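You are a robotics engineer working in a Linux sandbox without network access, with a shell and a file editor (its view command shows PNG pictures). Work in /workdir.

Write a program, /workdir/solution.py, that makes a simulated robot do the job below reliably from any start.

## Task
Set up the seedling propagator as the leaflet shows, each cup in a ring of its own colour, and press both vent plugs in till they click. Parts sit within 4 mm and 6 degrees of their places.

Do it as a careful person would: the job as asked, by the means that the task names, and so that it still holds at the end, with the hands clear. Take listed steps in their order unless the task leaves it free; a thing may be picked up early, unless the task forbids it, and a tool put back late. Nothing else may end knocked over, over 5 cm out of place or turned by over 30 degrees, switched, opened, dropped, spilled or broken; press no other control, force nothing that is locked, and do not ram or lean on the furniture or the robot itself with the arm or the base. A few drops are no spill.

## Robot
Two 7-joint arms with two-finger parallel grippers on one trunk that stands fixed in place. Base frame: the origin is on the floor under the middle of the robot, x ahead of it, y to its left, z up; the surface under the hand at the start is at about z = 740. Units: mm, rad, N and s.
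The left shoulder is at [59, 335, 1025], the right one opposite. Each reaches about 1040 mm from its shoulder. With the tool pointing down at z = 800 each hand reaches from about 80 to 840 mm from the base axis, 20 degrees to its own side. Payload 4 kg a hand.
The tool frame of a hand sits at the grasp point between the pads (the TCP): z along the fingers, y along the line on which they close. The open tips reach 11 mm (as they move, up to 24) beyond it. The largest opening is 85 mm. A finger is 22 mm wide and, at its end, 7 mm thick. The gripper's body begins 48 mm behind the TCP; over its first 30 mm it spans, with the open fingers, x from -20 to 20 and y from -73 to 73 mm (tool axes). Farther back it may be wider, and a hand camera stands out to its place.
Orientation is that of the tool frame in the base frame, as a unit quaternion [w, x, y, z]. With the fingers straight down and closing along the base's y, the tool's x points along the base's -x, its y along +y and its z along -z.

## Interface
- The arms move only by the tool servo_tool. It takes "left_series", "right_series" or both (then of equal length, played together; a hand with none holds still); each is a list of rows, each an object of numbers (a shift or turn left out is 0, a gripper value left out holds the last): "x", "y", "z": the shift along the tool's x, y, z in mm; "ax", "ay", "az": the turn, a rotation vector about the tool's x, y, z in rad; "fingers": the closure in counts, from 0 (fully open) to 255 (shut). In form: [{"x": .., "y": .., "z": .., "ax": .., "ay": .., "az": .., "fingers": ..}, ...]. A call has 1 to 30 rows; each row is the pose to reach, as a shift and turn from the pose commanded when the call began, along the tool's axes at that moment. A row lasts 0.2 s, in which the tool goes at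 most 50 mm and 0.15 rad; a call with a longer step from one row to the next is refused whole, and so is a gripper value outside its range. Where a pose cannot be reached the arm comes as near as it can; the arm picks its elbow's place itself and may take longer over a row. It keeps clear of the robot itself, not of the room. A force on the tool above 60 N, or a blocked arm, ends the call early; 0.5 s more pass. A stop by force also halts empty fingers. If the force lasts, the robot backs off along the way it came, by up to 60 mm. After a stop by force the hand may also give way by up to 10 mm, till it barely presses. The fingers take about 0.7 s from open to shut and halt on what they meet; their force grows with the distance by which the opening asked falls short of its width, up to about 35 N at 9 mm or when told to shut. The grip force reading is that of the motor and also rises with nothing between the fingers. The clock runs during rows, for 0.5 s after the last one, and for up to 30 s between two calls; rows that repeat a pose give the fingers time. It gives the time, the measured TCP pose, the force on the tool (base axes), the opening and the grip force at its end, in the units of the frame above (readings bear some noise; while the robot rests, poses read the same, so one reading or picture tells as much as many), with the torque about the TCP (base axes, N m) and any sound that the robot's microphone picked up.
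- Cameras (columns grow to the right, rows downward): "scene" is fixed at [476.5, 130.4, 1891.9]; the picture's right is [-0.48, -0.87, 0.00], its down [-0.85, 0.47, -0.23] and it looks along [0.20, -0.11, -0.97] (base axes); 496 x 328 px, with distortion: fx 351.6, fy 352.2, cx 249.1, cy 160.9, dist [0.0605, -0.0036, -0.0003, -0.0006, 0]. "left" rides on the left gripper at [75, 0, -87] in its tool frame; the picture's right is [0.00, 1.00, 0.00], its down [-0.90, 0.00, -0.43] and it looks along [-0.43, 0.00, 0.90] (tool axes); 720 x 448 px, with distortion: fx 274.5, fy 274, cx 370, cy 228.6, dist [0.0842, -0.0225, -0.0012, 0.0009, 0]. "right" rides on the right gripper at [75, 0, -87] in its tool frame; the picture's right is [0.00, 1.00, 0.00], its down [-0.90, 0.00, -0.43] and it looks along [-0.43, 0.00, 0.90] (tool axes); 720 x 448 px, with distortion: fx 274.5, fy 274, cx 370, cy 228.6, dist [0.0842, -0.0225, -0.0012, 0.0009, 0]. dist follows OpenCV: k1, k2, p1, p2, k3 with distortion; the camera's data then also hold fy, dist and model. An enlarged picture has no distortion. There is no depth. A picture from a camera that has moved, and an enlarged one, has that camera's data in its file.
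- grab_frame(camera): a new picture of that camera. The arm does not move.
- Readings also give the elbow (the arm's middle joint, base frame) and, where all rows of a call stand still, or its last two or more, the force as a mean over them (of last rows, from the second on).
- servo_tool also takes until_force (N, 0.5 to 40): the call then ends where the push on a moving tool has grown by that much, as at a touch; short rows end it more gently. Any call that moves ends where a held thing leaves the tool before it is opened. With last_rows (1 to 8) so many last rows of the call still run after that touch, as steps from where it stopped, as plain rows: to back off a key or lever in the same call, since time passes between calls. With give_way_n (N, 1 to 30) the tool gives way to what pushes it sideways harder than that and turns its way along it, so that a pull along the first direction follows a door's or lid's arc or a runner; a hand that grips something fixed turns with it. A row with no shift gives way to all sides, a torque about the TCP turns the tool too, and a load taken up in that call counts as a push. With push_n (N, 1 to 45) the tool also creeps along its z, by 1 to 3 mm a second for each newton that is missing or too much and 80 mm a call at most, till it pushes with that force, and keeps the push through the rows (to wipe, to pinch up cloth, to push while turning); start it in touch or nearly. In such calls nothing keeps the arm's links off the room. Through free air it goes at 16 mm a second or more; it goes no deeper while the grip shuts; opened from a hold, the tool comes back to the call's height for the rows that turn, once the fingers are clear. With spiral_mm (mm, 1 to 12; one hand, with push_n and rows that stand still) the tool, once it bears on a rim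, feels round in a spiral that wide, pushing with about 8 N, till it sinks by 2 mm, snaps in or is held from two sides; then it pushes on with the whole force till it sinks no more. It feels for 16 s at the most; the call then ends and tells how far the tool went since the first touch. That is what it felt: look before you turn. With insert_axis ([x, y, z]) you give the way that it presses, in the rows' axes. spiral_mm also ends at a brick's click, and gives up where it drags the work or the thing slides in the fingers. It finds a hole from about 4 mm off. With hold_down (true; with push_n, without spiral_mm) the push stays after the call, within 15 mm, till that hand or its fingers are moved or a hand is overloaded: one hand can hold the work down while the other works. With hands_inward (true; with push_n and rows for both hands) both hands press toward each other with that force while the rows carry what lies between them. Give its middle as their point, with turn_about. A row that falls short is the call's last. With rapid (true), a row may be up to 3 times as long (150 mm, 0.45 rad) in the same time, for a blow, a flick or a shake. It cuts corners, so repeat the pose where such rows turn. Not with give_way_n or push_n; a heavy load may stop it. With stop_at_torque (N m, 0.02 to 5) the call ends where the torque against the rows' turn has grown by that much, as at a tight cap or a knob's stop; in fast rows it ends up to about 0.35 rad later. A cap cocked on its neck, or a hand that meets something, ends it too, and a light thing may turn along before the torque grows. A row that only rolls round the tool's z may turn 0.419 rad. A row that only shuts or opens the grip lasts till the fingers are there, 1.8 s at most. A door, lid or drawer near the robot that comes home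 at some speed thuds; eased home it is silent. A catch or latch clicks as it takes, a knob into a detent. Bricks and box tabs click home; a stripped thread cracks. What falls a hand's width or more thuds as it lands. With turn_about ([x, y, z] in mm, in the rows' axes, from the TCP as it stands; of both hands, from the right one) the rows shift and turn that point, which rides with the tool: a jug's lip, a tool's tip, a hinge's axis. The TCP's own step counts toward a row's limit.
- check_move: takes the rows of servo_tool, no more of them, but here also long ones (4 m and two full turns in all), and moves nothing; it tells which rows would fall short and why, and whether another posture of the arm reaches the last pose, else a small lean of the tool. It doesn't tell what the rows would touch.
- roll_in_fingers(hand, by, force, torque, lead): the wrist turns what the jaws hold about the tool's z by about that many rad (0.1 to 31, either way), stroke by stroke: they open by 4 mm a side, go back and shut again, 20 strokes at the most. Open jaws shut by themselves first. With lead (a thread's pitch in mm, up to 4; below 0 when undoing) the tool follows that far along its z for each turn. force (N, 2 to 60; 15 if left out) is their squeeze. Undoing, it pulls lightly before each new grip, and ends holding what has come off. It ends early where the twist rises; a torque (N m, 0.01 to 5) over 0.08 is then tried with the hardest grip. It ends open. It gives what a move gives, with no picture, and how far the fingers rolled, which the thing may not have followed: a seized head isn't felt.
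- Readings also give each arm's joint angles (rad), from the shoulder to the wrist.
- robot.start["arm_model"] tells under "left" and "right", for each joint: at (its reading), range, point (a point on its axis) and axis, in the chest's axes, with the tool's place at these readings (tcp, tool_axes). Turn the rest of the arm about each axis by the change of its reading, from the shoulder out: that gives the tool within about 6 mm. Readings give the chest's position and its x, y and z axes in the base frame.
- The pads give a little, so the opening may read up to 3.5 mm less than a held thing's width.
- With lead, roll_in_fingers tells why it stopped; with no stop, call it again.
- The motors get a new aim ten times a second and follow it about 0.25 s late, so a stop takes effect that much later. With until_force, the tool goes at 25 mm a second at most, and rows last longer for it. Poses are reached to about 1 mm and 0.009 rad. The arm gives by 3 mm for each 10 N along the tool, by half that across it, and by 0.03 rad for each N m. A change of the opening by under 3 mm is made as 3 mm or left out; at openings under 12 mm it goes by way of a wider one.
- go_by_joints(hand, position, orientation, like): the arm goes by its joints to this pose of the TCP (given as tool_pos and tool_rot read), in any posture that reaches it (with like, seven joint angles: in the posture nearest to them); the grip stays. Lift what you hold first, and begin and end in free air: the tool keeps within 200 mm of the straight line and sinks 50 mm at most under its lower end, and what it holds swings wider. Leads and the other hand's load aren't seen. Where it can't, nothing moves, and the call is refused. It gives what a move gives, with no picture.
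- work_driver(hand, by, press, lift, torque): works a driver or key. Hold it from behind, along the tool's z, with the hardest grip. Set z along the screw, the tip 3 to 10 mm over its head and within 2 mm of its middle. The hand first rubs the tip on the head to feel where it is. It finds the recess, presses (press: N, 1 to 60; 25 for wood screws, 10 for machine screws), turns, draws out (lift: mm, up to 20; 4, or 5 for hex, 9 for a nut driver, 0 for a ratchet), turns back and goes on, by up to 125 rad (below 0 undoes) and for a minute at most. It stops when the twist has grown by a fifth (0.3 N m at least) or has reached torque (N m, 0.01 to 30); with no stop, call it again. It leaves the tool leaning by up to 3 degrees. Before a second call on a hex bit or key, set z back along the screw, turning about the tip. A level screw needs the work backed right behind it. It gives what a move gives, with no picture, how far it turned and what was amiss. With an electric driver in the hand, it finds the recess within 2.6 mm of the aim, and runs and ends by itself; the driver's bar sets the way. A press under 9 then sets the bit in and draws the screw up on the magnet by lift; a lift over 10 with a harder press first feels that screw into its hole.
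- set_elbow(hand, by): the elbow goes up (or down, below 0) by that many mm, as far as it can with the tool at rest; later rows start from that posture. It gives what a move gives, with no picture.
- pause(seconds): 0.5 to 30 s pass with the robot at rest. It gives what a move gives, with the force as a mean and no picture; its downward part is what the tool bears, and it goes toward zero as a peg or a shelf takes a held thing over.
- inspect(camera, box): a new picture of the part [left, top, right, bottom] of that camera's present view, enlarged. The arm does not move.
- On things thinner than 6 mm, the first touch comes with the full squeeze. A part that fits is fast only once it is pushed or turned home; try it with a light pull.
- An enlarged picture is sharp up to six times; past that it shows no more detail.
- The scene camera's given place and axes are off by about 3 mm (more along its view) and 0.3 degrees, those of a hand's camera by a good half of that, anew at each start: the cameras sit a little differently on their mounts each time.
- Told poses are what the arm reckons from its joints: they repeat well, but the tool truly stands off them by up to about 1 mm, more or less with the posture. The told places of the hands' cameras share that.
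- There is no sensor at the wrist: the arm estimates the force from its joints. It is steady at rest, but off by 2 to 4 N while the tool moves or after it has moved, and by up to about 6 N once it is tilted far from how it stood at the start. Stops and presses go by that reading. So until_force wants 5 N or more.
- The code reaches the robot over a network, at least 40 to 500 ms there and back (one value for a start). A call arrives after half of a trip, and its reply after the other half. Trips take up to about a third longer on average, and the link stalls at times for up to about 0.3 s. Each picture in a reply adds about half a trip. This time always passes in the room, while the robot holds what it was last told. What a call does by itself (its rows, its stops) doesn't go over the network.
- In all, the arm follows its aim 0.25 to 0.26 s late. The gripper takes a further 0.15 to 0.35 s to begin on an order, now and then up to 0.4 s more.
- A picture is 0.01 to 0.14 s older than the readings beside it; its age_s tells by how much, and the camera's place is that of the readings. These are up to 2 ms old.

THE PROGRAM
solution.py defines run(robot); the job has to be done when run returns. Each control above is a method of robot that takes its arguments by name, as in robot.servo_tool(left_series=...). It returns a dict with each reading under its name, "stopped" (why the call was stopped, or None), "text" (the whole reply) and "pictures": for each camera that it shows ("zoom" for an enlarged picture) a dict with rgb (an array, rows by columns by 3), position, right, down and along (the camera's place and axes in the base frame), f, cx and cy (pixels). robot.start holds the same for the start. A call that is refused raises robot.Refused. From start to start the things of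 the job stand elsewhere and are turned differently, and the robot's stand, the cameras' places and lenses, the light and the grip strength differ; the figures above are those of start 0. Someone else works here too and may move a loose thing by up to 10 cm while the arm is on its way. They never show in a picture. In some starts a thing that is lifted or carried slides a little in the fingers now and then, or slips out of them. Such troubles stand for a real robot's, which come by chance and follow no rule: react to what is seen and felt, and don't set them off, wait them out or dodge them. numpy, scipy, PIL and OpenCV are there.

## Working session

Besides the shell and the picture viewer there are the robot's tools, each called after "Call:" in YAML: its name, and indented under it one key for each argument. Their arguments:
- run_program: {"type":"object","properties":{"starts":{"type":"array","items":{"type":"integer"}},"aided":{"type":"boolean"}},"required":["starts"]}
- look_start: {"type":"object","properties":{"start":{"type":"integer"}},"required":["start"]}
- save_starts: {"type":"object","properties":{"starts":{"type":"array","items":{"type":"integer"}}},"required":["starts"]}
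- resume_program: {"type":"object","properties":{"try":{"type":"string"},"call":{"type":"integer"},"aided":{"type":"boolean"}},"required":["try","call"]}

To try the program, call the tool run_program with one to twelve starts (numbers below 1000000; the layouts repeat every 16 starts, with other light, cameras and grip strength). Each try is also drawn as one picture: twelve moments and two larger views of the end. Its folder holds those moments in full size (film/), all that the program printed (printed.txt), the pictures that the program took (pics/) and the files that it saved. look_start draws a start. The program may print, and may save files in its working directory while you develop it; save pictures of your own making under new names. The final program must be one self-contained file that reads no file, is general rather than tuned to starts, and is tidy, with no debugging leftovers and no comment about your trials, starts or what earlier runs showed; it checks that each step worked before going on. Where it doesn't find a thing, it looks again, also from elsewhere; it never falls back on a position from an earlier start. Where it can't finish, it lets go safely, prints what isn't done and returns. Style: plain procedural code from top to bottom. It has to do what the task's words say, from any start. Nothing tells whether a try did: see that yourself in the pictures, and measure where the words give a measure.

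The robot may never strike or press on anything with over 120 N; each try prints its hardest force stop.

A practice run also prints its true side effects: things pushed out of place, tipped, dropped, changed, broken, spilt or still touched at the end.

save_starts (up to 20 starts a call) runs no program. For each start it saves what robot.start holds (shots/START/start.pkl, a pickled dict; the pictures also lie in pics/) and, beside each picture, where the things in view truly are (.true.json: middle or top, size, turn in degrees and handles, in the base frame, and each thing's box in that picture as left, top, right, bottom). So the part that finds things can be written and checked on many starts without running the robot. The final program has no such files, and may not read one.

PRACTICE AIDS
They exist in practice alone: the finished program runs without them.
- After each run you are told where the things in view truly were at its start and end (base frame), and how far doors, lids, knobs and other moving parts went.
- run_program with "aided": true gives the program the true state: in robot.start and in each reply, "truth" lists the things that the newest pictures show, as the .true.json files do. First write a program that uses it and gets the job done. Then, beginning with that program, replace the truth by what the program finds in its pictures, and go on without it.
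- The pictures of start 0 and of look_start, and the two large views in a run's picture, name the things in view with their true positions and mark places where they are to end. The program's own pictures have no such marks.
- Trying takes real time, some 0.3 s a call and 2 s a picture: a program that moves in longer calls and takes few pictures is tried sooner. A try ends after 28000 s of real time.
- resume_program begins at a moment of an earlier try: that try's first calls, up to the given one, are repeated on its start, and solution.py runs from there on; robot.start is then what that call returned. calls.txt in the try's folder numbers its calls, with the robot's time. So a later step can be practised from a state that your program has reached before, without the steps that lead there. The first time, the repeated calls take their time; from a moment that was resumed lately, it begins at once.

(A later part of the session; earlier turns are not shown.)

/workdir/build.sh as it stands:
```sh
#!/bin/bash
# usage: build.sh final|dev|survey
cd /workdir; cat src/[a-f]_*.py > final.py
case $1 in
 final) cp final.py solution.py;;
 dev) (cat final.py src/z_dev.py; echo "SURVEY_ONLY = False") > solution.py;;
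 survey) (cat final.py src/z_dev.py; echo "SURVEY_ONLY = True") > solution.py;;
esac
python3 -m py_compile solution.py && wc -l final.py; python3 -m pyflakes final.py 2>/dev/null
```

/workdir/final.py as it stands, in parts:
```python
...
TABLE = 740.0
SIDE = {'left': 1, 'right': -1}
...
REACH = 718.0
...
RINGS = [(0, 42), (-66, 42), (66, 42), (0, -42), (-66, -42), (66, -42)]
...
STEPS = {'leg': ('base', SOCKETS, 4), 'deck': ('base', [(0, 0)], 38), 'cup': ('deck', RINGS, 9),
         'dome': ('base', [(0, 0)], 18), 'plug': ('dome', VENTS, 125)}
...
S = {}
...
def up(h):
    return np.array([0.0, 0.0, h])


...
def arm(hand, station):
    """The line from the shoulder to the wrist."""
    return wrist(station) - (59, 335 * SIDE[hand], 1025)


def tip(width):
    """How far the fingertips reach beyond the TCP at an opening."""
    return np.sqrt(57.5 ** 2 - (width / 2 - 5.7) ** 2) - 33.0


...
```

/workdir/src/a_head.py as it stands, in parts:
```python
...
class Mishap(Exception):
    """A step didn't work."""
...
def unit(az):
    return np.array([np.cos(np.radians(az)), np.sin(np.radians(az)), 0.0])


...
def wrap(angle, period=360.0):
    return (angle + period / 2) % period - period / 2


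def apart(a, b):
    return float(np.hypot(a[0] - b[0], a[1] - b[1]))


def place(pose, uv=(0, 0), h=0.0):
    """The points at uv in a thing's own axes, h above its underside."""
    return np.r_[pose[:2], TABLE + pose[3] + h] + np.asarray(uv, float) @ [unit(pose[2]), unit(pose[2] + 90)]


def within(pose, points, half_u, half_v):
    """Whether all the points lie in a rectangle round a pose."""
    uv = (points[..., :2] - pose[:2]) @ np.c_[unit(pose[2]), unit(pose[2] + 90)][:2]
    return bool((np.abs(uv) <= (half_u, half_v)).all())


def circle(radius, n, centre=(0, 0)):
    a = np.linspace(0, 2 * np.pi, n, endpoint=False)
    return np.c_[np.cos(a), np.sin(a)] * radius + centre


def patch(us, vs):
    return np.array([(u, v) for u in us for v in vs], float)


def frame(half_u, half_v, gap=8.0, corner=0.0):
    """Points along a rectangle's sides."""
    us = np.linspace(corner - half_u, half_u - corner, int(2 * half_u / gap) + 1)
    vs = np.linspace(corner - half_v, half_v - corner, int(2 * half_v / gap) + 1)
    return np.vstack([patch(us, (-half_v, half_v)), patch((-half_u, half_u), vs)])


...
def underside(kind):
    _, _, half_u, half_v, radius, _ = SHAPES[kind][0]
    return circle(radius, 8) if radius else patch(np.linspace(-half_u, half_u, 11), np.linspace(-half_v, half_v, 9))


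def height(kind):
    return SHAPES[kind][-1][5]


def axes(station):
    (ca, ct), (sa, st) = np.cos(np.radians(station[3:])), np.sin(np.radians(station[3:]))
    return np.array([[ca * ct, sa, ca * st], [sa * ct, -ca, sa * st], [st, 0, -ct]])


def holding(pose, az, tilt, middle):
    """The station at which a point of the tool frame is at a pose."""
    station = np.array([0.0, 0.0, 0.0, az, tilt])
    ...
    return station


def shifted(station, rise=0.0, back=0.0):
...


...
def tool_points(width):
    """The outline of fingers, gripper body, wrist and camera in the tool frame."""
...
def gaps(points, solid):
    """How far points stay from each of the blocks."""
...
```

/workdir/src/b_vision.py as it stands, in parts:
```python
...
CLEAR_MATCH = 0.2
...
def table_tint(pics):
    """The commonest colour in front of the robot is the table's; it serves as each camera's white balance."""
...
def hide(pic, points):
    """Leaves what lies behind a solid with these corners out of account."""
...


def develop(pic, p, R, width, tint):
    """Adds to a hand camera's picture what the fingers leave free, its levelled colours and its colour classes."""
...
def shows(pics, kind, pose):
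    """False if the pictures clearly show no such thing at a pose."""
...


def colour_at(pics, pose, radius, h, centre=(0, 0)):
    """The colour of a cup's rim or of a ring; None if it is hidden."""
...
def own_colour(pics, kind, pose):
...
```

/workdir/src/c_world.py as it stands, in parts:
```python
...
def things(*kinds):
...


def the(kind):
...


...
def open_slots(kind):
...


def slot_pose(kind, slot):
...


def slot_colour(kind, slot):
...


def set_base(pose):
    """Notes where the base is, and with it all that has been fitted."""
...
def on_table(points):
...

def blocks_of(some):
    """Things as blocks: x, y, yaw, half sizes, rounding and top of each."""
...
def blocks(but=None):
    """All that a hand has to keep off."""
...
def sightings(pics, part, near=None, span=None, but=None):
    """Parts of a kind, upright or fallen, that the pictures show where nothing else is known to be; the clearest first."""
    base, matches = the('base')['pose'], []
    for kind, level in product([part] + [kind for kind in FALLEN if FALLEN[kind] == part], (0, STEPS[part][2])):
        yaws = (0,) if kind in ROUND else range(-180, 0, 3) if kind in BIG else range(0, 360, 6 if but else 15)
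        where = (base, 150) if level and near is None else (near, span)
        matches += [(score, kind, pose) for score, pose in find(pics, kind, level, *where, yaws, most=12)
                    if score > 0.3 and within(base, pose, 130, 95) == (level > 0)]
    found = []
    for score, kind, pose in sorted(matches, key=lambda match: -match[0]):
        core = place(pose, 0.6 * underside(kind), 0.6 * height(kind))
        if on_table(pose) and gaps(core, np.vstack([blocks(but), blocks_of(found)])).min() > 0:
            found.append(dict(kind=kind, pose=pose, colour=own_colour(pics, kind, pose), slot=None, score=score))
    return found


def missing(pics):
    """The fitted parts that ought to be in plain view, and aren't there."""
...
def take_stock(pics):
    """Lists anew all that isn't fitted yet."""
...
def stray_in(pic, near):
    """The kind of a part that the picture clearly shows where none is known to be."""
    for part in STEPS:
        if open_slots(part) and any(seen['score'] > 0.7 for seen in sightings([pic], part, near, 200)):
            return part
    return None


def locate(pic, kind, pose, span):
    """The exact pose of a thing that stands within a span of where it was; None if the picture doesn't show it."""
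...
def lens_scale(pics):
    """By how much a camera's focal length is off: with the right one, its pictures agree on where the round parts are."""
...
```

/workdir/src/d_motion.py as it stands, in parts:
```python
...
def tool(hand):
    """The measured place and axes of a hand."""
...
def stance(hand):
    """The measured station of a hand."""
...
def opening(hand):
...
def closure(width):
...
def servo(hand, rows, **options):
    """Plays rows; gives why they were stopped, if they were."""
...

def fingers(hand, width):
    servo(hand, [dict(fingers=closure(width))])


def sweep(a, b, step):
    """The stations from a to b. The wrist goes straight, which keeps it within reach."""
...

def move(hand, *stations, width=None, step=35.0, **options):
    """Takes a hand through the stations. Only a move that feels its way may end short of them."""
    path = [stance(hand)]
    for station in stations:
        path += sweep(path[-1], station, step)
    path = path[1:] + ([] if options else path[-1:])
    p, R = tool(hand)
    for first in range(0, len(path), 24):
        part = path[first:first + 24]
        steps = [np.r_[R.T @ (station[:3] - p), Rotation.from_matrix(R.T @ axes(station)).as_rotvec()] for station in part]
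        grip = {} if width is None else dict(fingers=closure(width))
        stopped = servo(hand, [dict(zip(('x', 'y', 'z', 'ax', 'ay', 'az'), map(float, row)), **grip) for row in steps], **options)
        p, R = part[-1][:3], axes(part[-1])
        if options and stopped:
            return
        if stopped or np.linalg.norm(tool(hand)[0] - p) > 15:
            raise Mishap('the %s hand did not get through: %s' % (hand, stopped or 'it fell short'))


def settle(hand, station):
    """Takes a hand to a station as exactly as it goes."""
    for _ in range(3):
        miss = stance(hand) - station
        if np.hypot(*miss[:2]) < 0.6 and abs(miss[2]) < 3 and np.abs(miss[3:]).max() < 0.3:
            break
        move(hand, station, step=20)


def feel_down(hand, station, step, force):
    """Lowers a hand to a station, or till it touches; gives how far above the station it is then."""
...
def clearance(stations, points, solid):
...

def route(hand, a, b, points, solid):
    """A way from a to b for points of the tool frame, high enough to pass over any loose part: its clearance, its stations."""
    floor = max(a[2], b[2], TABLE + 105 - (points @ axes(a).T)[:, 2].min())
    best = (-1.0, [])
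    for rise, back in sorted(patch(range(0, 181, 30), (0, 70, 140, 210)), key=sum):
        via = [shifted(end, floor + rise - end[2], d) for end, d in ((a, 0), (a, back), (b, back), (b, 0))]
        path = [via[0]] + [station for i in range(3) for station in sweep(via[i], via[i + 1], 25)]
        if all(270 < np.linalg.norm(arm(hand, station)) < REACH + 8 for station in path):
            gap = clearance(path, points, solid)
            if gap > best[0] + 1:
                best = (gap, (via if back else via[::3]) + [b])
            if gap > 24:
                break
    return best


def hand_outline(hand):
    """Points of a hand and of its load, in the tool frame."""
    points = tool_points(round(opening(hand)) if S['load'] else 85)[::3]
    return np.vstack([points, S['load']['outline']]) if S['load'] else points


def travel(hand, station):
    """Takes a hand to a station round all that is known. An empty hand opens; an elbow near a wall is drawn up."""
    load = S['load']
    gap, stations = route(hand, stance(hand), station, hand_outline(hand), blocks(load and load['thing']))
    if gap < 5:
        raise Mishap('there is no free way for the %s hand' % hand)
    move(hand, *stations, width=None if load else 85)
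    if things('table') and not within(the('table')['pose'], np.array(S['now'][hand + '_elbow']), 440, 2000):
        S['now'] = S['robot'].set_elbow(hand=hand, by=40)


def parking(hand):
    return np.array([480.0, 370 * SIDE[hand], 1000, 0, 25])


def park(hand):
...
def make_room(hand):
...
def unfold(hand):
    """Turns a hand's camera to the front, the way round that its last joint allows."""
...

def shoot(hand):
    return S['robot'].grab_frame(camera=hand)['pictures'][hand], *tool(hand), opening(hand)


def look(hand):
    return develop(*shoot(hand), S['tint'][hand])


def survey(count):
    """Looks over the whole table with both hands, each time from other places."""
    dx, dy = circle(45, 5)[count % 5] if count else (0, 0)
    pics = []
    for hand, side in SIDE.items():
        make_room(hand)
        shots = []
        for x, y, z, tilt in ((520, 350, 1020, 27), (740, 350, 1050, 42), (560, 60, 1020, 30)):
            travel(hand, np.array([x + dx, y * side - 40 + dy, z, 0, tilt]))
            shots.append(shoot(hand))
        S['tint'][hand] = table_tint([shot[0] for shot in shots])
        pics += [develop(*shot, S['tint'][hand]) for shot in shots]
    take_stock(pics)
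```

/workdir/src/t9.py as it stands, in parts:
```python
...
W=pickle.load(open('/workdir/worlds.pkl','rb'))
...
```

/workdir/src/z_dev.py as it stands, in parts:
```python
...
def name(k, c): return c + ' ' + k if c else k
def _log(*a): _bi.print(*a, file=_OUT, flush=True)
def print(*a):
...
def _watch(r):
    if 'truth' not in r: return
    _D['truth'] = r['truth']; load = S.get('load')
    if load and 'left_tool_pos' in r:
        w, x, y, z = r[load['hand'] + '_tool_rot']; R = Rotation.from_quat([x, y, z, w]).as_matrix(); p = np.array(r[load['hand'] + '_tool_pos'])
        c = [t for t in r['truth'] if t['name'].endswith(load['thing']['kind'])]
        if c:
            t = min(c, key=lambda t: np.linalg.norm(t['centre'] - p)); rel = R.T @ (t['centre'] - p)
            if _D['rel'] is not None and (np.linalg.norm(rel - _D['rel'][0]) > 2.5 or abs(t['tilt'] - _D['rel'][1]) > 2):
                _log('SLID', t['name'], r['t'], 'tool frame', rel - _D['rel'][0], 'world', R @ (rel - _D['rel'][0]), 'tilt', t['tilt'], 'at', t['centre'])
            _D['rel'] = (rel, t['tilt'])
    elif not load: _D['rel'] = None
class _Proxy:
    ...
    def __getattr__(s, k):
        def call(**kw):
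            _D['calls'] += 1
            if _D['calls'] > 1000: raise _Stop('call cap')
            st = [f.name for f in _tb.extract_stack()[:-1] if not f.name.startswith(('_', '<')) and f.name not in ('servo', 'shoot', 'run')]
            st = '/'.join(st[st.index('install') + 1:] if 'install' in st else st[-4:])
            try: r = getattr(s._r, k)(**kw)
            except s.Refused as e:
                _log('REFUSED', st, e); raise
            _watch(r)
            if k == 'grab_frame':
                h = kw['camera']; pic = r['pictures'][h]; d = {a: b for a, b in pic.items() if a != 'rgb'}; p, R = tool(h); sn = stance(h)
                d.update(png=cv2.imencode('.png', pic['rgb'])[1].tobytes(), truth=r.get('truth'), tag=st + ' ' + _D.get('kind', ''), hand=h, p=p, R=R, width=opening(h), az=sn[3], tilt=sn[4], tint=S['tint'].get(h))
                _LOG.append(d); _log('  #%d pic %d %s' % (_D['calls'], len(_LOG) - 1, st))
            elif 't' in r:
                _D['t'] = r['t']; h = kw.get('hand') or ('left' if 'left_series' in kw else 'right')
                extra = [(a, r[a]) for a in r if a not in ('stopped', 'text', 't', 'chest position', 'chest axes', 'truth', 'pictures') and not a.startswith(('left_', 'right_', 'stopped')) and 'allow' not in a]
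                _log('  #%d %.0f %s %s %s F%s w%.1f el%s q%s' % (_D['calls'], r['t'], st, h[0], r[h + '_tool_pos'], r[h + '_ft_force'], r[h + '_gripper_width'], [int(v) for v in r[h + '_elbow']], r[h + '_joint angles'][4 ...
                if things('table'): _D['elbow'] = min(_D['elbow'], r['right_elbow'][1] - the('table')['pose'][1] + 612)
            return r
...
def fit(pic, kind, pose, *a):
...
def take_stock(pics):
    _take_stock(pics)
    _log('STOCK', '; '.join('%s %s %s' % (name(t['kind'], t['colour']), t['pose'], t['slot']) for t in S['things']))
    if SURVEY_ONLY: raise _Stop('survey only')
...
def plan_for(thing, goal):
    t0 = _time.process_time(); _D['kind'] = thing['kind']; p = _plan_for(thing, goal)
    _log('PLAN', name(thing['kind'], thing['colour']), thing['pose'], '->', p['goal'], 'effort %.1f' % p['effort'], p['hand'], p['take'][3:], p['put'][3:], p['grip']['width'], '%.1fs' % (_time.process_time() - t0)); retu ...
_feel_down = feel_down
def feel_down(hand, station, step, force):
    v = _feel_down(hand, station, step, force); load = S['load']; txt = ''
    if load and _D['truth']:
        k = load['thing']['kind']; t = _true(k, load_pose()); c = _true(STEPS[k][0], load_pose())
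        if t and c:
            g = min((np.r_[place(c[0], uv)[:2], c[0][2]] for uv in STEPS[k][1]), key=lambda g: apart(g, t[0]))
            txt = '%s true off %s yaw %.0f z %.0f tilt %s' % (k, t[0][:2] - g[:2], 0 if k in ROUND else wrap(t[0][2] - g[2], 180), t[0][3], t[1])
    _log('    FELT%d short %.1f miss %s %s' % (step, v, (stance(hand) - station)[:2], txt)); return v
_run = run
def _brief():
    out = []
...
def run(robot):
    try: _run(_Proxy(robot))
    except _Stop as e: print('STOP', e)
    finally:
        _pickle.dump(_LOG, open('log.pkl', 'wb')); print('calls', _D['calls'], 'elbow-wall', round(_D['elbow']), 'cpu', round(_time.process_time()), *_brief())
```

```bash
cd /workdir && python3 - <<'E'
def sub(f,a,b,n=1):
    s=open(f).read(); assert s.count(a)>=1,(f,a); open(f,'w').write(s.replace(a,b,n))
f='src/c_world.py'
sub(f,"""    for kind, level in product([part] + [kind for kind in FALLEN if FALLEN[kind] == part], (0, STEPS[part][2])):
""","""    levels = (0, STEPS[part][2]) if near is None or within(base, near, 150, 115) else (0,)
    for kind, level in product([part] + [kind for kind in FALLEN if FALLEN[kind] == part], levels):
""")
f='src/d_motion.py'
sub(f,'''def fingers(hand, width):''','''def row(p, R, to_p, to_R):
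    """The row that leads from one place and set of axes to another."""
    step = np.r_[R.T @ (to_p - p), Rotation.from_matrix(R.T @ to_R).as_rotvec()]
    return dict(zip(('x', 'y', 'z', 'ax', 'ay', 'az'), step.tolist()))


def fingers(hand, width):''')
s=open(f).read()
a=s.index('def move('); b=s.index('def settle(')
s=s[:a]+'''def course(start, stations, step):
    """The stations, a step apart at most, of a way through some."""
    path = [start]
    for station in stations:
        path += sweep(path[-1], station, step)
    return path[1:]


def move(hand, *stations, width=None, step=35.0, **options):
    """Takes a hand through the stations. Only a move that feels its way may end short of them."""
    path = course(stance(hand), stations, step) + ([] if options else [stations[-1]])
    grip = {} if width is None else dict(fingers=closure(width))
    p, R = tool(hand)
    for first in range(0, len(path), 25):
        part = path[first:first + 25]
        stopped = servo(hand, [dict(row(p, R, station[:3], axes(station)), **grip) for station in part], **options)
        p, R = part[-1][:3], axes(part[-1])
        if options and stopped:
            return
        if stopped or np.linalg.norm(tool(hand)[0] - p) > 15:
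            raise Mishap('the %s hand did not get through: %s' % (hand, stopped or 'it fell short'))


'''+s[b:]
a=s.index('def route('); b=s.index('def hand_outline(')
s=s[:a]+'''def route(hand, a, b, points, solid):
    """A way from a to b for points of the tool frame, high enough to pass over any loose part: its clearance, its stations."""
    floor = max(a[2], b[2], TABLE + 105 - min((points @ axes(end).T)[:, 2].min() for end in (a, b)))
    best = (-1.0, [])
    for rise, back in sorted(patch(range(0, 181, 30), (0, 70, 140, 210)), key=sum):
        via = [shifted(end, floor + rise - end[2], d) for end, d in ((a, 0), (a, back), (b, back), (b, 0))]
        path = course(via[0], via[1:], 25)
        if all(270 < np.linalg.norm(arm(hand, station)) < REACH + 8 for station in via + path):
            gap = clearance(path[1:], points, solid)
            if gap > best[0] + 1:
                best = (gap, (via if back else via[::3]) + [b])
            if gap > 24:
                break
    return best


'''+s[b:]
a=s.index('def travel('); b=s.index('def parking(')
s=s[:a]+'''def elbow_room(hand):
    return gaps(np.array([S['now'][hand + '_elbow']]), blocks_of(things('table'))).min(initial=999)


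def travel(hand, station):
    """Takes a hand to a station round all that is known; an empty one opens. Near the wall it minds its elbow."""
    load = S['load']
    gap, stations = route(hand, stance(hand), station, hand_outline(hand), blocks(load and load['thing']))
    if gap < 5:
        raise Mishap('there is no free way for the %s hand' % hand)
    path = course(stance(hand), stations, 32)
    while path:
        count = int(np.clip((elbow_room(hand) - 40) / 30, 3, 24))
        move(hand, *path[:count], width=None if load else 85)
        path = path[count:]
        if elbow_room(hand) < 165:
            S['now'] = S['robot'].set_elbow(hand=hand, by=40)


'''+s[b:]
s=s.replace("[480.0, 370 * SIDE[hand], 1000, 0, 25]","[480.0, 390 * SIDE[hand], 1090, 0, 25]")
a=s.index('def shoot(')
s=s[:a]+'''def shoot(hand):
    pic = S['robot'].grab_frame(camera=hand)['pictures'][hand]
    scale = S['lens'].get(hand, 1.0)
    return dict(pic, f=pic['f'] * scale, fy=pic.get('fy', pic['f']) * scale), *tool(hand), opening(hand)


def look(hand):
    return develop(*shoot(hand), S['tint'][hand])


def survey():
    """Looks over the whole table with both hands, each time from other places."""
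    dx, dy = circle(45, 5)[S['surveys'] % 5] if S['surveys'] else (0, 0)
    S['surveys'] += 1
    pics = {}
    for hand, side in SIDE.items():
        make_room(hand)
        shots = []
        for x, y, z, tilt in ((520, 350, 1020, 27), (740, 350, 1050, 42), (560, 60, 1020, 30)):
            travel(hand, np.array([x + dx, y * side - 40 + dy, z, 0, tilt]))
            shots.append(shoot(hand))
        S['tint'][hand] = table_tint([shot[0] for shot in shots])
        pics[hand] = [develop(*shot, S['tint'][hand]) for shot in shots]
    take_stock(pics['left'] + pics['right'])
    S['lens'] = S['lens'] or {hand: lens_scale(pics[hand]) for hand in SIDE}
'''
open(f,'w').write(s)
E
cat > src/e_plan.py <<'E'


# ---------------------------------------------------------------- planning

# How parts are held: their width there, how high and how far behind their middle the fingertips' lower edge is, the
# openings before and in the grip, the hand's headings from the part's yaw (any, if none) and its tilts, the best first.
# A fallen part is stood up on its foot by a change of the hand's tilt, the lean.
TILTS = (35, 40, 30, 45, 25, 50, 55, 60, 65)
LEG = dict(width=15, low=17, behind=4, wide=38, shut=0, tilts=TILTS)
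CUP = dict(width=45, low=35.5, behind=3, wide=63, shut=41, tilts=TILTS)
PLUG = dict(width=26, low=6.5, behind=3, wide=46, shut=0, tilts=TILTS)
DECK = dict(width=50, low=7.5, behind=2, wide=70, shut=0, tilts=TILTS, turns=(90, 270))
DOME = dict(width=60, low=108.5, behind=2, wide=80, shut=0, tilts=TILTS, turns=(90, 270))
GRIPS = {
    'leg': [LEG], 'cup': [CUP], 'plug': [PLUG], 'deck': [DECK], 'dome': [DOME],
    'fallen leg': [dict(LEG, low=2.5, behind=-3, turns=(180,), tilts=(60, 65), lean=-97, foot=(-23.8, 11.6)),
                   dict(LEG, low=2.5, behind=-3, turns=(0,), tilts=(-30, -35), lean=97, foot=(-23.8, 11.6))],
    'fallen cup': [dict(CUP, low=12, behind=-4, wide=70, turns=(180,), tilts=(55, 60, 50, 65, 45), lean=-77, foot=(-40.4, 14.1)),
                   dict(CUP, low=12, behind=-4, wide=70, turns=(0,), tilts=(-20, -25, -15, -30, -10), lean=77, foot=(-40.4, 14.1))],
}
# Grips that serve to put a part down elsewhere, turned the way that its own grip needs.
DETOUR_GRIPS = {
    'deck': [DECK, dict(DECK, width=6, behind=6, wide=26, turns=(0, 180))],
    'dome': [DOME, dict(DOME, width=12, behind=6, wide=32, turns=(0, 180))],
    'fallen leg': [dict(LEG, low=2.5, behind=behind, turns=(turn,)) for turn, behind in ((0, 3), (180, -1))],
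    'fallen cup': [dict(CUP, low=12, behind=behind, wide=70, turns=(turn,)) for turn, behind in ((0, 3), (180, 1))],
}


def gripped(grip, tilt):
    """Where the middle of a gripped part's underside is in the tool frame."""
    edge = (np.copysign(11, -tilt), 0, tip(grip['width']))
    return edge + (grip['behind'], 0, -grip['low']) @ axes(np.array([0, 0, 0, 0, tilt]))


def foot(pose, grip):
    """The point of a gripped part that is set down on its goal."""
    u, h = grip.get('foot', (0, 0))
    return place(pose, (u, 0), h)


def effort(hand, station, width, solid):
    """How awkward a station is: turned far, near the end of the arm's reach, on the other side, or close to things."""
    line = arm(hand, station)
    far = np.linalg.norm(line + up(110))
    turn = abs(wrap(station[3] - np.degrees(np.arctan2(line[1], line[0]))))
    across = max(-station[1] * SIDE[hand], 0)
    if far > REACH or np.linalg.norm(line) < 300 or turn > 125 or across > 290:
        return np.inf
    gap = gaps(station[:3] + tool_points(width) @ axes(station).T, solid)
    return turn / 30 + max(far - 680, 0) / 15 + across / 200 + (0.5 * np.maximum(12 - gap, 0) + 20 * np.maximum(2 - gap, 0)).sum()


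def easiest(hand, pose, turns, tilt, middle, width, solid):
    """The least effort with which a hand holds a part at a pose, and the station for it."""
    if turns:
        headings = wrap(pose[2] + np.array(turns))
    else:
        headings = np.degrees(np.arctan2(pose[1] - 335 * SIDE[hand], pose[0])) + np.arange(-90, 91, 10)
    stations = [holding(pose, az, tilt, middle) for az in headings]
    return min(((effort(hand, station, width, solid), station) for station in stations), key=lambda pair: pair[0])


def plans(kind, pose, goal, grips, solid):
    """The ways in which one hand takes a part from a pose to a goal, the easiest first. Those tried in vain count as harder."""
    found = []
    for hand, grip in product(SIDE, grips):
        for rank, tilt in enumerate(grip['tilts']):
            first, take = easiest(hand, pose, grip.get('turns'), tilt, gripped(grip, tilt), grip['wide'], solid)
            if first < 60:
                second, put = easiest(hand, goal, None if 'lean' in grip else grip.get('turns'), tilt + grip.get('lean', 0),
                                      (foot(pose, grip) - take[:3]) @ axes(take), grip['width'] + 8, solid)
                tries = sum(np.abs(take - other).max() < 12 for other in S['tried'])
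                found.append(dict(effort=first + second + 0.55 * rank + 2 * tries, hand=hand, grip=grip, take=take, put=put,
                                  goal=goal, outline=(place(pose, underside(kind)) - take[:3]) @ axes(take)))
    return sorted((plan for plan in found if plan['effort'] < 100), key=lambda plan: plan['effort'])


def passable(plan, solid):
    points = np.vstack([tool_points(plan['grip']['width'])[::3], plan['outline']])
    return route(plan['hand'], plan['take'], plan['put'], points, solid)[0] > 18


def free_spots(kind, near, yaws, solid):
    """Poses on the table with room for a part; those near a place and not turned far from the first yaw come first."""
    spots = [np.r_[place(the('table')['pose'], uv)[:2], yaw, 0]
             for uv in patch(range(-480, 481, 30), range(-270, 91, 30)) for yaw in yaws]
    spots.sort(key=lambda spot: apart(spot, near) / 100 + abs(spot[2] - yaws[0]) / 30)
    return (spot for spot in spots if on_table(place(spot, underside(kind))) and gaps(place(spot, underside(kind)), solid).min() > 30)


def detour(kind, pose, goal, solid):
    """A plan to put a part down on a free spot from which a hand takes it to its goal, or stands it up, with ease."""
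    yaws = (180 if kind in FALLEN else goal[2]) + np.array([0, 1, -1, 2, -2, 3, -3, 4, -4]) * (25 if kind in FALLEN else 15)
    pairs = ((first, second) for spot in islice(free_spots(kind, pose, yaws, solid), 1500)
             for first in plans(kind, pose, spot, DETOUR_GRIPS[kind], solid)[:1]
             for second in plans(kind, spot, spot if kind in FALLEN else goal, GRIPS[kind], solid)[:1] if second['effort'] < 7)
    pairs = sorted(islice(pairs, 100), key=lambda pair: pair[0]['effort'] + pair[1]['effort'])
    return next((first for first, second in pairs[:30] if passable(first, solid) and passable(second, solid)), None)


def plan_for(thing, goal):
    """How to move a part next: to its goal (a fallen one to a free spot, upright) or, if it lies badly, to a better spot first."""
    kind, pose, solid = thing['kind'], thing['pose'], blocks(thing)
    goals = islice(free_spots(FALLEN[kind], pose, (0,), solid), 0, 60, 6) if kind in FALLEN else [goal]
    options = sorted((plan for goal in goals for plan in plans(kind, pose, goal, GRIPS[kind], solid)), key=lambda plan: plan['effort'])
    plan = next((plan for plan in options[:30] if passable(plan, solid)), None)
    if kind in DETOUR_GRIPS and (plan is None or plan['effort'] > 9):
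        other = detour(kind, pose, goal, solid)
        if other and (plan is None or other['effort'] < plan['effort'] + 3):
            return other
    return plan


def candidates(kind):
    """The loose parts of a kind with their slots, in the order in which to take them.

    Fallen ones and those in the base already go first; the others are paired with the slots from right to left.
    """
    def slots_for(colour):
        return sorted((slot for slot in open_slots(kind) if slot_colour(kind, slot) == colour),
                      key=lambda slot: slot_pose(kind, slot)[1])
    parts = sorted((thing for thing in things(kind) if thing['slot'] is None), key=lambda thing: thing['pose'][1])
    pairs = [(thing, None) for thing in things(*FALLEN) if FALLEN[thing['kind']] == kind]
    pairs += [(part, min(slots_for(part['colour']), key=lambda slot: apart(slot_pose(kind, slot), part['pose'])))
              for part in parts if part['pose'][3] > 2 and slots_for(part['colour'])]
    for slot in open_slots(kind):
        colour = slot_colour(kind, slot)
        fitting = [part for part in parts if part['colour'] == colour]
        if fitting:
            pairs.append((fitting[min(slots_for(colour).index(slot), len(fitting) - 1)], slot))
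    return pairs + [(part, open_slots(kind)[0]) for part in parts if not slots_for(part['colour'])]


def choose(kind):
    """The part to move next, its slot (None if it is only to be put down better) and the plan."""
    for thing, slot in candidates(kind):
        goal = None if slot is None else slot_pose(kind, slot)
        plan = plan_for(thing, goal)
        if plan:
            S['tried'].append(plan['take'])
            return thing, slot if plan['goal'] is goal else None, plan
    raise Mishap('no %s was found within reach' % kind)
E
cat > src/f_job.py <<'E'


# ---------------------------------------------------------------- the job

# Bringing a part in: how far above and short of its place it is looked at, from how high the hand feels its way down,
# how much too high it is on a rim, and how far aside its seat is sought then.
LANDINGS = {
    'leg': dict(rise=50, back=52, feel=12, rim=3.2, seek=1.8),
    'deck': dict(rise=30, back=60, feel=18, rim=6.5, seek=2.5),
    'cup': dict(rise=95, back=55, feel=40, rim=9.5, seek=4.0),
    'dome': dict(rise=90, back=0, feel=24, rim=7.0, seek=2.2),
    'plug': dict(rise=30, back=40, feel=12, rim=6.0, seek=2.0),
}
HOLES = {'leg': 'socket', 'plug': 'vent'}
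SEEK = [(0, 0), (-1, 0), (1, 0), (0, 1), (0, -1), (-1, 1), (1, -1), (-1, -1), (1, 1)]


def viewpoint(hand, station, kind):
    """From where a hand sees what it grips at a station."""
    view = shifted(station, 125, 70) if kind in BIG else shifted(station, 110, 30)
    line = arm(hand, view)
    view[:3] -= line * max(1 - REACH / np.linalg.norm(line), 0)
    return view


def examine(thing, plan):
    """Takes a close look at a loose part and brings its entry up to date; tells whether the plan still suits it."""
    hand, kind, before = plan['hand'], thing['kind'], thing['pose']
    travel(hand, viewpoint(hand, plan['take'], kind))
    pic = look(hand)
    if kind not in BIG:
        seen = sightings([pic], FALLEN.get(kind, kind), before, 45, thing)
        if not seen or seen[0]['score'] < 0.4:
            raise Mishap('the %s is not where it was' % kind)
        thing.update(seen[0])
    if thing['kind'] not in FALLEN:
        pose = locate(pic, thing['kind'], thing['pose'], 15)
        if pose is None or not shows([pic], thing['kind'], pose):
            raise Mishap('the %s is not where it was' % kind)
        thing.update(pose=pose, colour=own_colour([pic], thing['kind'], pose))
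    stray = not S['wary'] and stray_in(pic, before)
    if stray:
        S['wary'] = True
        raise Mishap('a %s has been moved' % stray)
    return thing['kind'] == kind and apart(thing['pose'], before) < 20 and abs(wrap(thing['pose'][2] - before[2])) < 35


def holds(hand, grip):
    return max(grip['width'] - 3.6, grip['shut'] + 1.3) < opening(hand) < grip['width'] + 4


def pick(thing, plan):
    """Grips a part and lifts it a little."""
    hand, grip, kind, pose = plan['hand'], plan['grip'], thing['kind'], thing['pose']
    az, tilt = plan['take'][3:]
    az += min((wrap(pose[2] + turn - az) for turn in grip.get('turns', ())), key=abs, default=0)
    take = holding(pose, az, tilt, gripped(grip, tilt))
    move(hand, shifted(take, 100), shifted(take, height(kind) - grip['low'] + 8), width=grip['wide'])
    if feel_down(hand, take, 10, 8) > 3:
        raise Mishap('something is in the way at the ' + kind)
    if kind not in FALLEN:
        match, seen = fit(look(hand), kind, pose)
        if match < CLEAR_MATCH or apart(seen, pose) > 4:
            raise Mishap('the %s is not between the fingers' % kind)
    fingers(hand, grip['shut'])
    if not holds(hand, grip):
        raise Mishap('the %s was not gripped' % kind)
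    p, R = tool(hand)
    S['load'] = dict(thing=thing, hand=hand, grip=grip, origin=stance(hand), middle=(foot(pose, grip) - p) @ R, up=R[2],
                     yaw=pose[2] - stance(hand)[3], outline=(place(pose, underside(kind)) - p) @ R)
    move(hand, shifted(stance(hand), 25), step=13)


def load_pose():
    load = S['load']
    p, R = tool(load['hand'])
    x, y, z = p + R @ load['middle']
    return np.array([x, y, stance(load['hand'])[3] + load['yaw'], z - TABLE])


def check_load():
    load = S['load']
    if not holds(load['hand'], load['grip']):
        raise Mishap('the %s has slipped out' % load['thing']['kind'])


def measure_load(pic):
    """Measures how the part really sits in the fingers."""
    load = S['load']
    match, pose = fit(pic, load['thing']['kind'], load_pose(), 7.0)
    if match < CLEAR_MATCH:
        raise Mishap('the %s sits badly in the fingers' % load['thing']['kind'])
    p, R = tool(load['hand'])
    low = load['grip']['low']
    load.update(middle=(place(pose, h=low) - p) @ R - low * load['up'], yaw=pose[2] - stance(load['hand'])[3])


def load_station(goal, like):
    """The station, turned much like another, at which the part in the hand has a given pose."""
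    load = S['load']
    turn = wrap(goal[2] - load['yaw'] - like[3], 180) if load['thing']['kind'] in BIG else 0
    return holding(goal, like[3] + turn, like[4], load['middle'])


def let_go():
    load = S['load']
    load['thing']['pose'], S['load'] = load_pose(), None
    fingers(load['hand'], load['grip']['width'] + 8)
    move(load['hand'], shifted(stance(load['hand']), 70), step=20)


def put_down(plan):
    """Sets the part in the hand down on the table."""
    hand, station = plan['hand'], load_station(plan['goal'], plan['put'])
    travel(hand, shifted(station, 25))
    check_load()
    feel_down(hand, shifted(station, -4 if 'lean' in plan['grip'] else -1), 4, 5)
    let_go()


def hover(hand, station, kind):
    """Carries the part to near a station, where the camera sees both it and its place."""
    landing, points, solid = LANDINGS[kind], hand_outline(hand), blocks(S['load']['thing'])
    for rise in range(landing['rise'], 130, 8):
        near = shifted(station, rise, landing['back'])
        if clearance(sweep(near, shifted(station, rise), 20) + [near], points, solid) > 9:
            break
    travel(hand, near)
    check_load()


def find_carrier(pic, kind):
    """Measures what a kind of part is set on, and so where the base is."""
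    carrier = the(STEPS[kind][0])
    pose = locate(pic, carrier['kind'], carrier['pose'], 110)
    if pose is None:
        raise Mishap('the %s is not where it was' % carrier['kind'])
    set_base(pose)


def sight_base(plan, kind):
    """Measures the base and checks what is in it while the hand is still empty: a big part will hide it."""
    hand = plan['hand']
    travel(hand, shifted(plan['put'], TABLE + 145 - plan['put'][2], 2 * plan['put'][4] - 15))
    pic = look(hand)
    find_carrier(pic, kind)
    if missing([pic]):
        raise Mishap('a fitted part is gone')


def aim(hand, kind, slot, like):
    """Brings the part in the hand near its slot and measures both; gives the station that seats it."""
    for attempt in range(3):
        expected = slot_pose(kind, slot)
        hover(hand, load_station(expected, like), kind)
        pic = look(hand)
        measure_load(pic)
        if kind == 'deck':
            hide(pic, place(load_pose(), frame(113, 78), 3))
        find_carrier(pic, kind)
        goal = slot_pose(kind, slot)
        if apart(goal, expected) < 8:
            if kind in BIG and attempt == 0:
                goal = expected
            if kind in HOLES:
                goal[:2] = fit(pic, HOLES[kind], np.r_[goal[:3], the(STEPS[kind][0])['pose'][3]], 4.5)[1][:2]
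            return load_station(goal, like)
    raise Mishap('the place for the %s does not keep still' % kind)


def tuck_in(hand, station):
    """Tips the dome so that one corner goes inside the base's rim first, and draws it into that corner; tells if it went in."""
    middle, ahead, left = S['load']['middle'], unit(station[3]), unit(station[3] + 90)
    seat = station[:3] + axes(station) @ middle

    def tipped(share, outward, rise):
        R = Rotation.from_rotvec(-share * (0.044 * left + 0.031 * ahead)).as_matrix() @ axes(station)
        return seat + outward * (left - ahead) + up(rise) - R @ middle, R
    for keys in ([(0.5, -1.5, 24), (1, -3, 24), (1, -3, 21), (1, -3, 18), (1, -3, 15)],
                 [(1, -1, 15), (1, 1, 15), (1, 1, 15), (0.75, 1, 12), (0.5, 1, 9), (0.25, 1, 6), (0, 1, 3)]):
        servo(hand, [row(*tool(hand), *tipped(*key)) for key in keys], until_force=7)
        if tool(hand)[0][2] > tipped(*keys[-1])[0][2] + 3:
            return False
    return True


def touch_down(hand, station, kind):
    """Sets the part down at a station from a little above; gives how much too high it stays."""
    feel = LANDINGS[kind]['feel']
    lift = station[2] + feel - stance(hand)[2]
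    if lift > 3:
        move(hand, shifted(stance(hand), lift), step=10)
    settle(hand, shifted(station, feel))
    check_load()
    return feel_down(hand, shifted(station, -1), 4, 5)


def lower(hand, station, kind):
    """Lowers the part onto its seat; where it lands too high, tries all round for the deepest spot."""
    landing = LANDINGS[kind]
    move(hand, shifted(station, stance(hand)[2] - station[2]))
    if feel_down(hand, shifted(station, landing['feel']), 10, 8) > 8:
        raise Mishap('something is in the way of the ' + kind)
    if kind == 'dome' and tuck_in(hand, station):
        feel_down(hand, shifted(station, -1), 4, 5)
        return
    spots, heights = [station + np.r_[aside, 0, 0, 0] * landing['seek'] for aside in SEEK], []
    for spot in spots:
        heights.append(touch_down(hand, spot, kind))
        if heights[-1] < landing['rim'] or np.ptp(heights) > 4:
            break
    if heights[-1] > min(heights) + 1:
        touch_down(hand, spots[np.argmin(heights)], kind)


def seated(hand, station, kind, slot):
    """Looks at a part that has been let go; gives the picture and the part's pose."""
    travel(hand, viewpoint(hand, station, kind))
    pic = look(hand)
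    find_carrier(pic, kind)
    goal = slot_pose(kind, slot)
    pose = locate(pic, kind, goal, 12)
    if pose is None or not shows([pic], kind, pose) or apart(pose, goal) > 4.5:
        raise Mishap('the %s does not sit in its place' % kind)
    return pic, pose


def press(hand, like, pose):
    """Presses a plug with the shut fingertips, harder and harder till it clicks."""
    top = holding(pose, *like[3:], gripped(dict(width=0, low=height('plug'), behind=0), like[4]))
    move(hand, shifted(top, 70), shifted(top, 30), width=0)
    move(hand, shifted(top, 6))
    feel_down(hand, shifted(top, -8), 3, 5)
    # A push straight down would shove the base away from the shoulder, as the arm gives.
    line = arm(hand, top) * (1, 1, 0)
    way = up(-1) - 0.33 * line / np.linalg.norm(line)
    way = tool(hand)[1].T @ way / np.linalg.norm(way)
    for force in (20, 27, 33, 39, 45):
        if 'snap' not in S['heard']:
            servo(hand, [dict(z=0.0)] * 10, push_n=force, insert_axis=way.tolist())
    servo(hand, [dict(zip('xyz', (-back * way).tolist())) for back in (10, 20, 32, 45, 55, 55)])


def install(thing, slot, plan):
    """Sets the part in the hand in its slot, and checks it."""
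    hand, kind = plan['hand'], thing['kind']
    station = aim(hand, kind, slot, plan['put'])
    S['heard'] = ''
    lower(hand, station, kind)
    let_go()
    pic, pose = seated(hand, station, kind, slot)
    if kind == 'deck':
        S['rings'] = [colour_at([pic], pose, 25.3, 6, uv) for uv in RINGS]
    if kind == 'plug':
        for _ in range(2):
            if 'snap' not in S['heard']:
                press(hand, station, pose)
                pic, pose = seated(hand, station, kind, slot)
        if 'snap' not in S['heard']:
            raise Mishap('the plug did not click')
    thing.update(slot=slot, pose=slot_pose(kind, slot))


def advance(kind):
    """Takes one part of a kind a step further; tells whether it is fitted now."""
    thing, slot, plan = choose(kind)
    make_room(plan['hand'])
    if kind in BIG and slot is not None:
        sight_base(plan, kind)
    if not examine(thing, plan) or slot is not None and thing['colour'] != slot_colour(kind, slot):
        return False
    pick(thing, plan)
    if slot is None:
        put_down(plan)
        if thing['kind'] in FALLEN:
            survey()
        return False
    install(thing, slot, plan)
    S.update(wary=False, tried=[])
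    return True


def withdraw():
    """Puts back what is held, lets go and lifts the hands clear."""
    load = S['load']
    if load and holds(load['hand'], load['grip']):
        try:
            travel(load['hand'], shifted(load['origin'], 40))
        except (Mishap, S['robot'].Refused) as why:
            print('Setting the part down where it is:', why)
        feel_down(load['hand'], shifted(stance(load['hand']), load['origin'][2] - stance(load['hand'])[2]), 10, 5)
        let_go()
    S['load'] = None
    for hand in SIDE:
        if stance(hand)[2] < TABLE + 240:
            fingers(hand, min(opening(hand) + 8, 85))
            move(hand, shifted(stance(hand), min(TABLE + 240 - stance(hand)[2], 110)), step=20)


def assemble():
    """Fits the parts in the leaflet's order. After a mishap it surveys the table anew; it gives up when nothing helps."""
    setbacks, lost = 0, True
    for _ in range(60):
        try:
            if lost:
                withdraw()
                survey()
                lost = False
            kind = next((kind for kind in STEPS if open_slots(kind)), None)
            if kind is None or setbacks > 9:
                return
            setbacks = 0 if advance(kind) else setbacks + 1
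        except (Mishap, S['robot'].Refused) as why:
            print('Looking again, as', why)
            setbacks, lost = setbacks + 1, True
            if setbacks > 10:
                return


def run(robot):
    S.update(robot=robot, now=robot.start, things=[], tint={}, lens={}, load=None, heard='', wary=False, tried=[], surveys=0)
    try:
        for hand in SIDE:
            unfold(hand)
        assemble()
        withdraw()
        for hand in SIDE:
            park(hand)
    except (Mishap, robot.Refused) as why:
        print('Stopped, as', why)
    undone = ['%d %s(s) not fitted' % (len(open_slots(kind)), kind) for kind in STEPS if open_slots(kind)]
    print('Not done: ' + ', '.join(undone) if undone else 'The propagator is set up.')
E
python3 - <<'E'
def sub(f,a,b,n=1):
    s=open(f).read(); assert s.count(a)>=1,(f,a); open(f,'w').write(s.replace(a,b,n))
f='/workdir/src/z_dev.py'
sub(f,"st = '/'.join(st[st.index('install') + 1:] if 'install' in st else st[-4:])","st = [n for n in st if n not in ('assemble', 'advance', 'install')]; st = '/'.join(st[-4:])")
sub(f,"t['name'].endswith(load['thing']['kind'])","t['name'].endswith(load['thing']['kind'].split()[-1])")
sub(f,"name(t['kind'], t['colour']), t['pose'], t['slot'])","name(t['kind'], t.get('colour')), t['pose'], t['slot'] if t['slot'] is not None else '%.2f' % t.get('score', 0))")
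sub(f,"""    _log('PLAN',""","""    if p is None: _log('PLAN none', thing['kind'], thing['pose'], '%.1fs' % (_time.process_time() - t0)); return p
    _log('PLAN',""")
sub(f,"if load and _D['truth']:","if load and _D['truth'] and load['thing']['kind'] in STEPS:")
sub(f,"_run = run\n","""_examine = examine
def examine(thing, plan):
    ok = _examine(thing, plan); _log('    EXAMINED', ok, thing['kind'], thing['colour'], thing['pose'], '%.2f' % thing['score']); return ok
_tuck_in = tuck_in
def tuck_in(hand, station):
    ok = _tuck_in(hand, station); _log('    TUCK', ok); return ok
_run = run
""")
sub(f,"'cpu', round","'lens', {h[0]: round(float(v), 3) for h, v in S['lens'].items()}, 'cpu', round")
E
./build.sh dev
```

```text
1192 final.py
```

```bash
cd /workdir && python3 - <<'E'
def sub(f,a,b,n=1):
    s=open(f).read(); assert s.count(a)>=1,(f,a); open(f,'w').write(s.replace(a,b,n))
sub('src/c_world.py',"""        if open_slots(part) and any(seen['score'] > 0.7 for seen in sightings([pic], part, near, 200)):
            return part
""","""        for seen in sightings([pic], part, near, 200) if open_slots(part) else ():
            if seen['score'] > 0.7 and all(apart(seen['pose'], thing['pose']) > 20 for thing in things(part)):
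                return part
""")
E
cat src/t9.py; python3 -c "
import pickle; W=pickle.load(open('/workdir/worlds.pkl','rb')); print(type(W),len(W)); w=W[0] if isinstance(W,list) else list(W.values())[0]; print(w[:5])"
```

```text
exec(open('/workdir/src/vt.py').read())
import pickle,re,os
if not os.path.exists('/workdir/worlds.pkl'):
    W={}
    for run in RUNS+[os.path.basename(r) for r in glob.glob('runs/013_*')]:
        k=int(run.split('start')[1])%16
        if run.startswith('013'):
            line=[l for l in open('runs/'+run+'/log.txt') if l.startswith('STOCK')][0][6:]; th=[]
            for part in line.split(';'):
                nm=part.split('[')[0].split(); th.append(dict(kind=nm[-1],colour=nm[0] if len(nm)>1 else None,slot=None,pose=np.array(part.split('[')[1].split(']')[0].split(),float)))
            W[k]=th
        else:
            S.update(things=[]); take_stock([dev(d) for d in prep(run)[:6]]); W[k]=S['things']
    pickle.dump(W,open('/workdir/worlds.pkl','wb'))
    pics=[dev(d) for d in prep('013_start26')]
    for h in (pics[:3],pics[3:]): print([(round(s,2),p[:2]) for s,p in find(h,'plug',most=2)])
W=pickle.load(open('/workdir/worlds.pkl','rb'))
for k in (map(int,sys.argv[1:]) if len(sys.argv)>1 else sorted(W)):
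    S.update(things=W[k],rings=['white','red','yellow','white','yellow','red']); out=[]; t0=time.time()
    for _ in range(20):
        kind=next((kind for kind in STEPS if open_slots(kind)),None)
        if kind is None: break
        slot=open_slots(kind)[0]; th=part_for(kind,slot); goal=slot_pose(kind,slot)
        try: p=plan_for(th,goal)
        except Mishap as e: out.append(kind+' FAIL'); th.update(slot=slot,pose=goal); continue
        txt='%s%d:%.0f'%(p['hand'][0],p['take'][4],p['effort'])
        if kind in ROUND: txt+='/%.0f/%.0f'%tuple(gaps(p[e][:3]+tool_points(w)@axes(p[e]).T,np.array([b for b in blocks(th) if b[5]>0 or b[6]>800])).min() for e,w in(('take',p['grip']['wide']),('put',p['grip']['width']+8)) ) if kind!='plug' else ''
        if kind not in ROUND: txt=kind+' '+txt
        if p['goal'] is goal: th.update(slot=slot)
        else: txt+='%s->%s'%(th['pose'][:3].astype(int).tolist(),p['goal'][:3].astype(int).tolist())
        th['pose']=p['goal']; out.append(txt)
    print(k,' '.join(out),'%.0fs'%(time.time()-t0),flush=True)
<class 'dict'> 16
[{'kind': 'table', 'pose': array([837.5, -35. , -90. ,   0. ]), 'colour': None, 'slot': None}, {'kind': 'leaflet', 'pose': array([ 962.5, -105. ,  -90. ,    0. ]), 'colour': None, 'slot': None}, {'kind': 'base', 'pose': array([770., -45., -90.,   0.]), 'colour': None, 'slot': None}, {'kind': 'leg', 'pose': array([532.5,  -5. ,   0. ,   0. ]), 'colour': None, 'slot': None}, {'kind': 'leg', 'pose': array([562.5, 300. ,   0. ,   0. ]), 'colour': None, 'slot': None}]
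```

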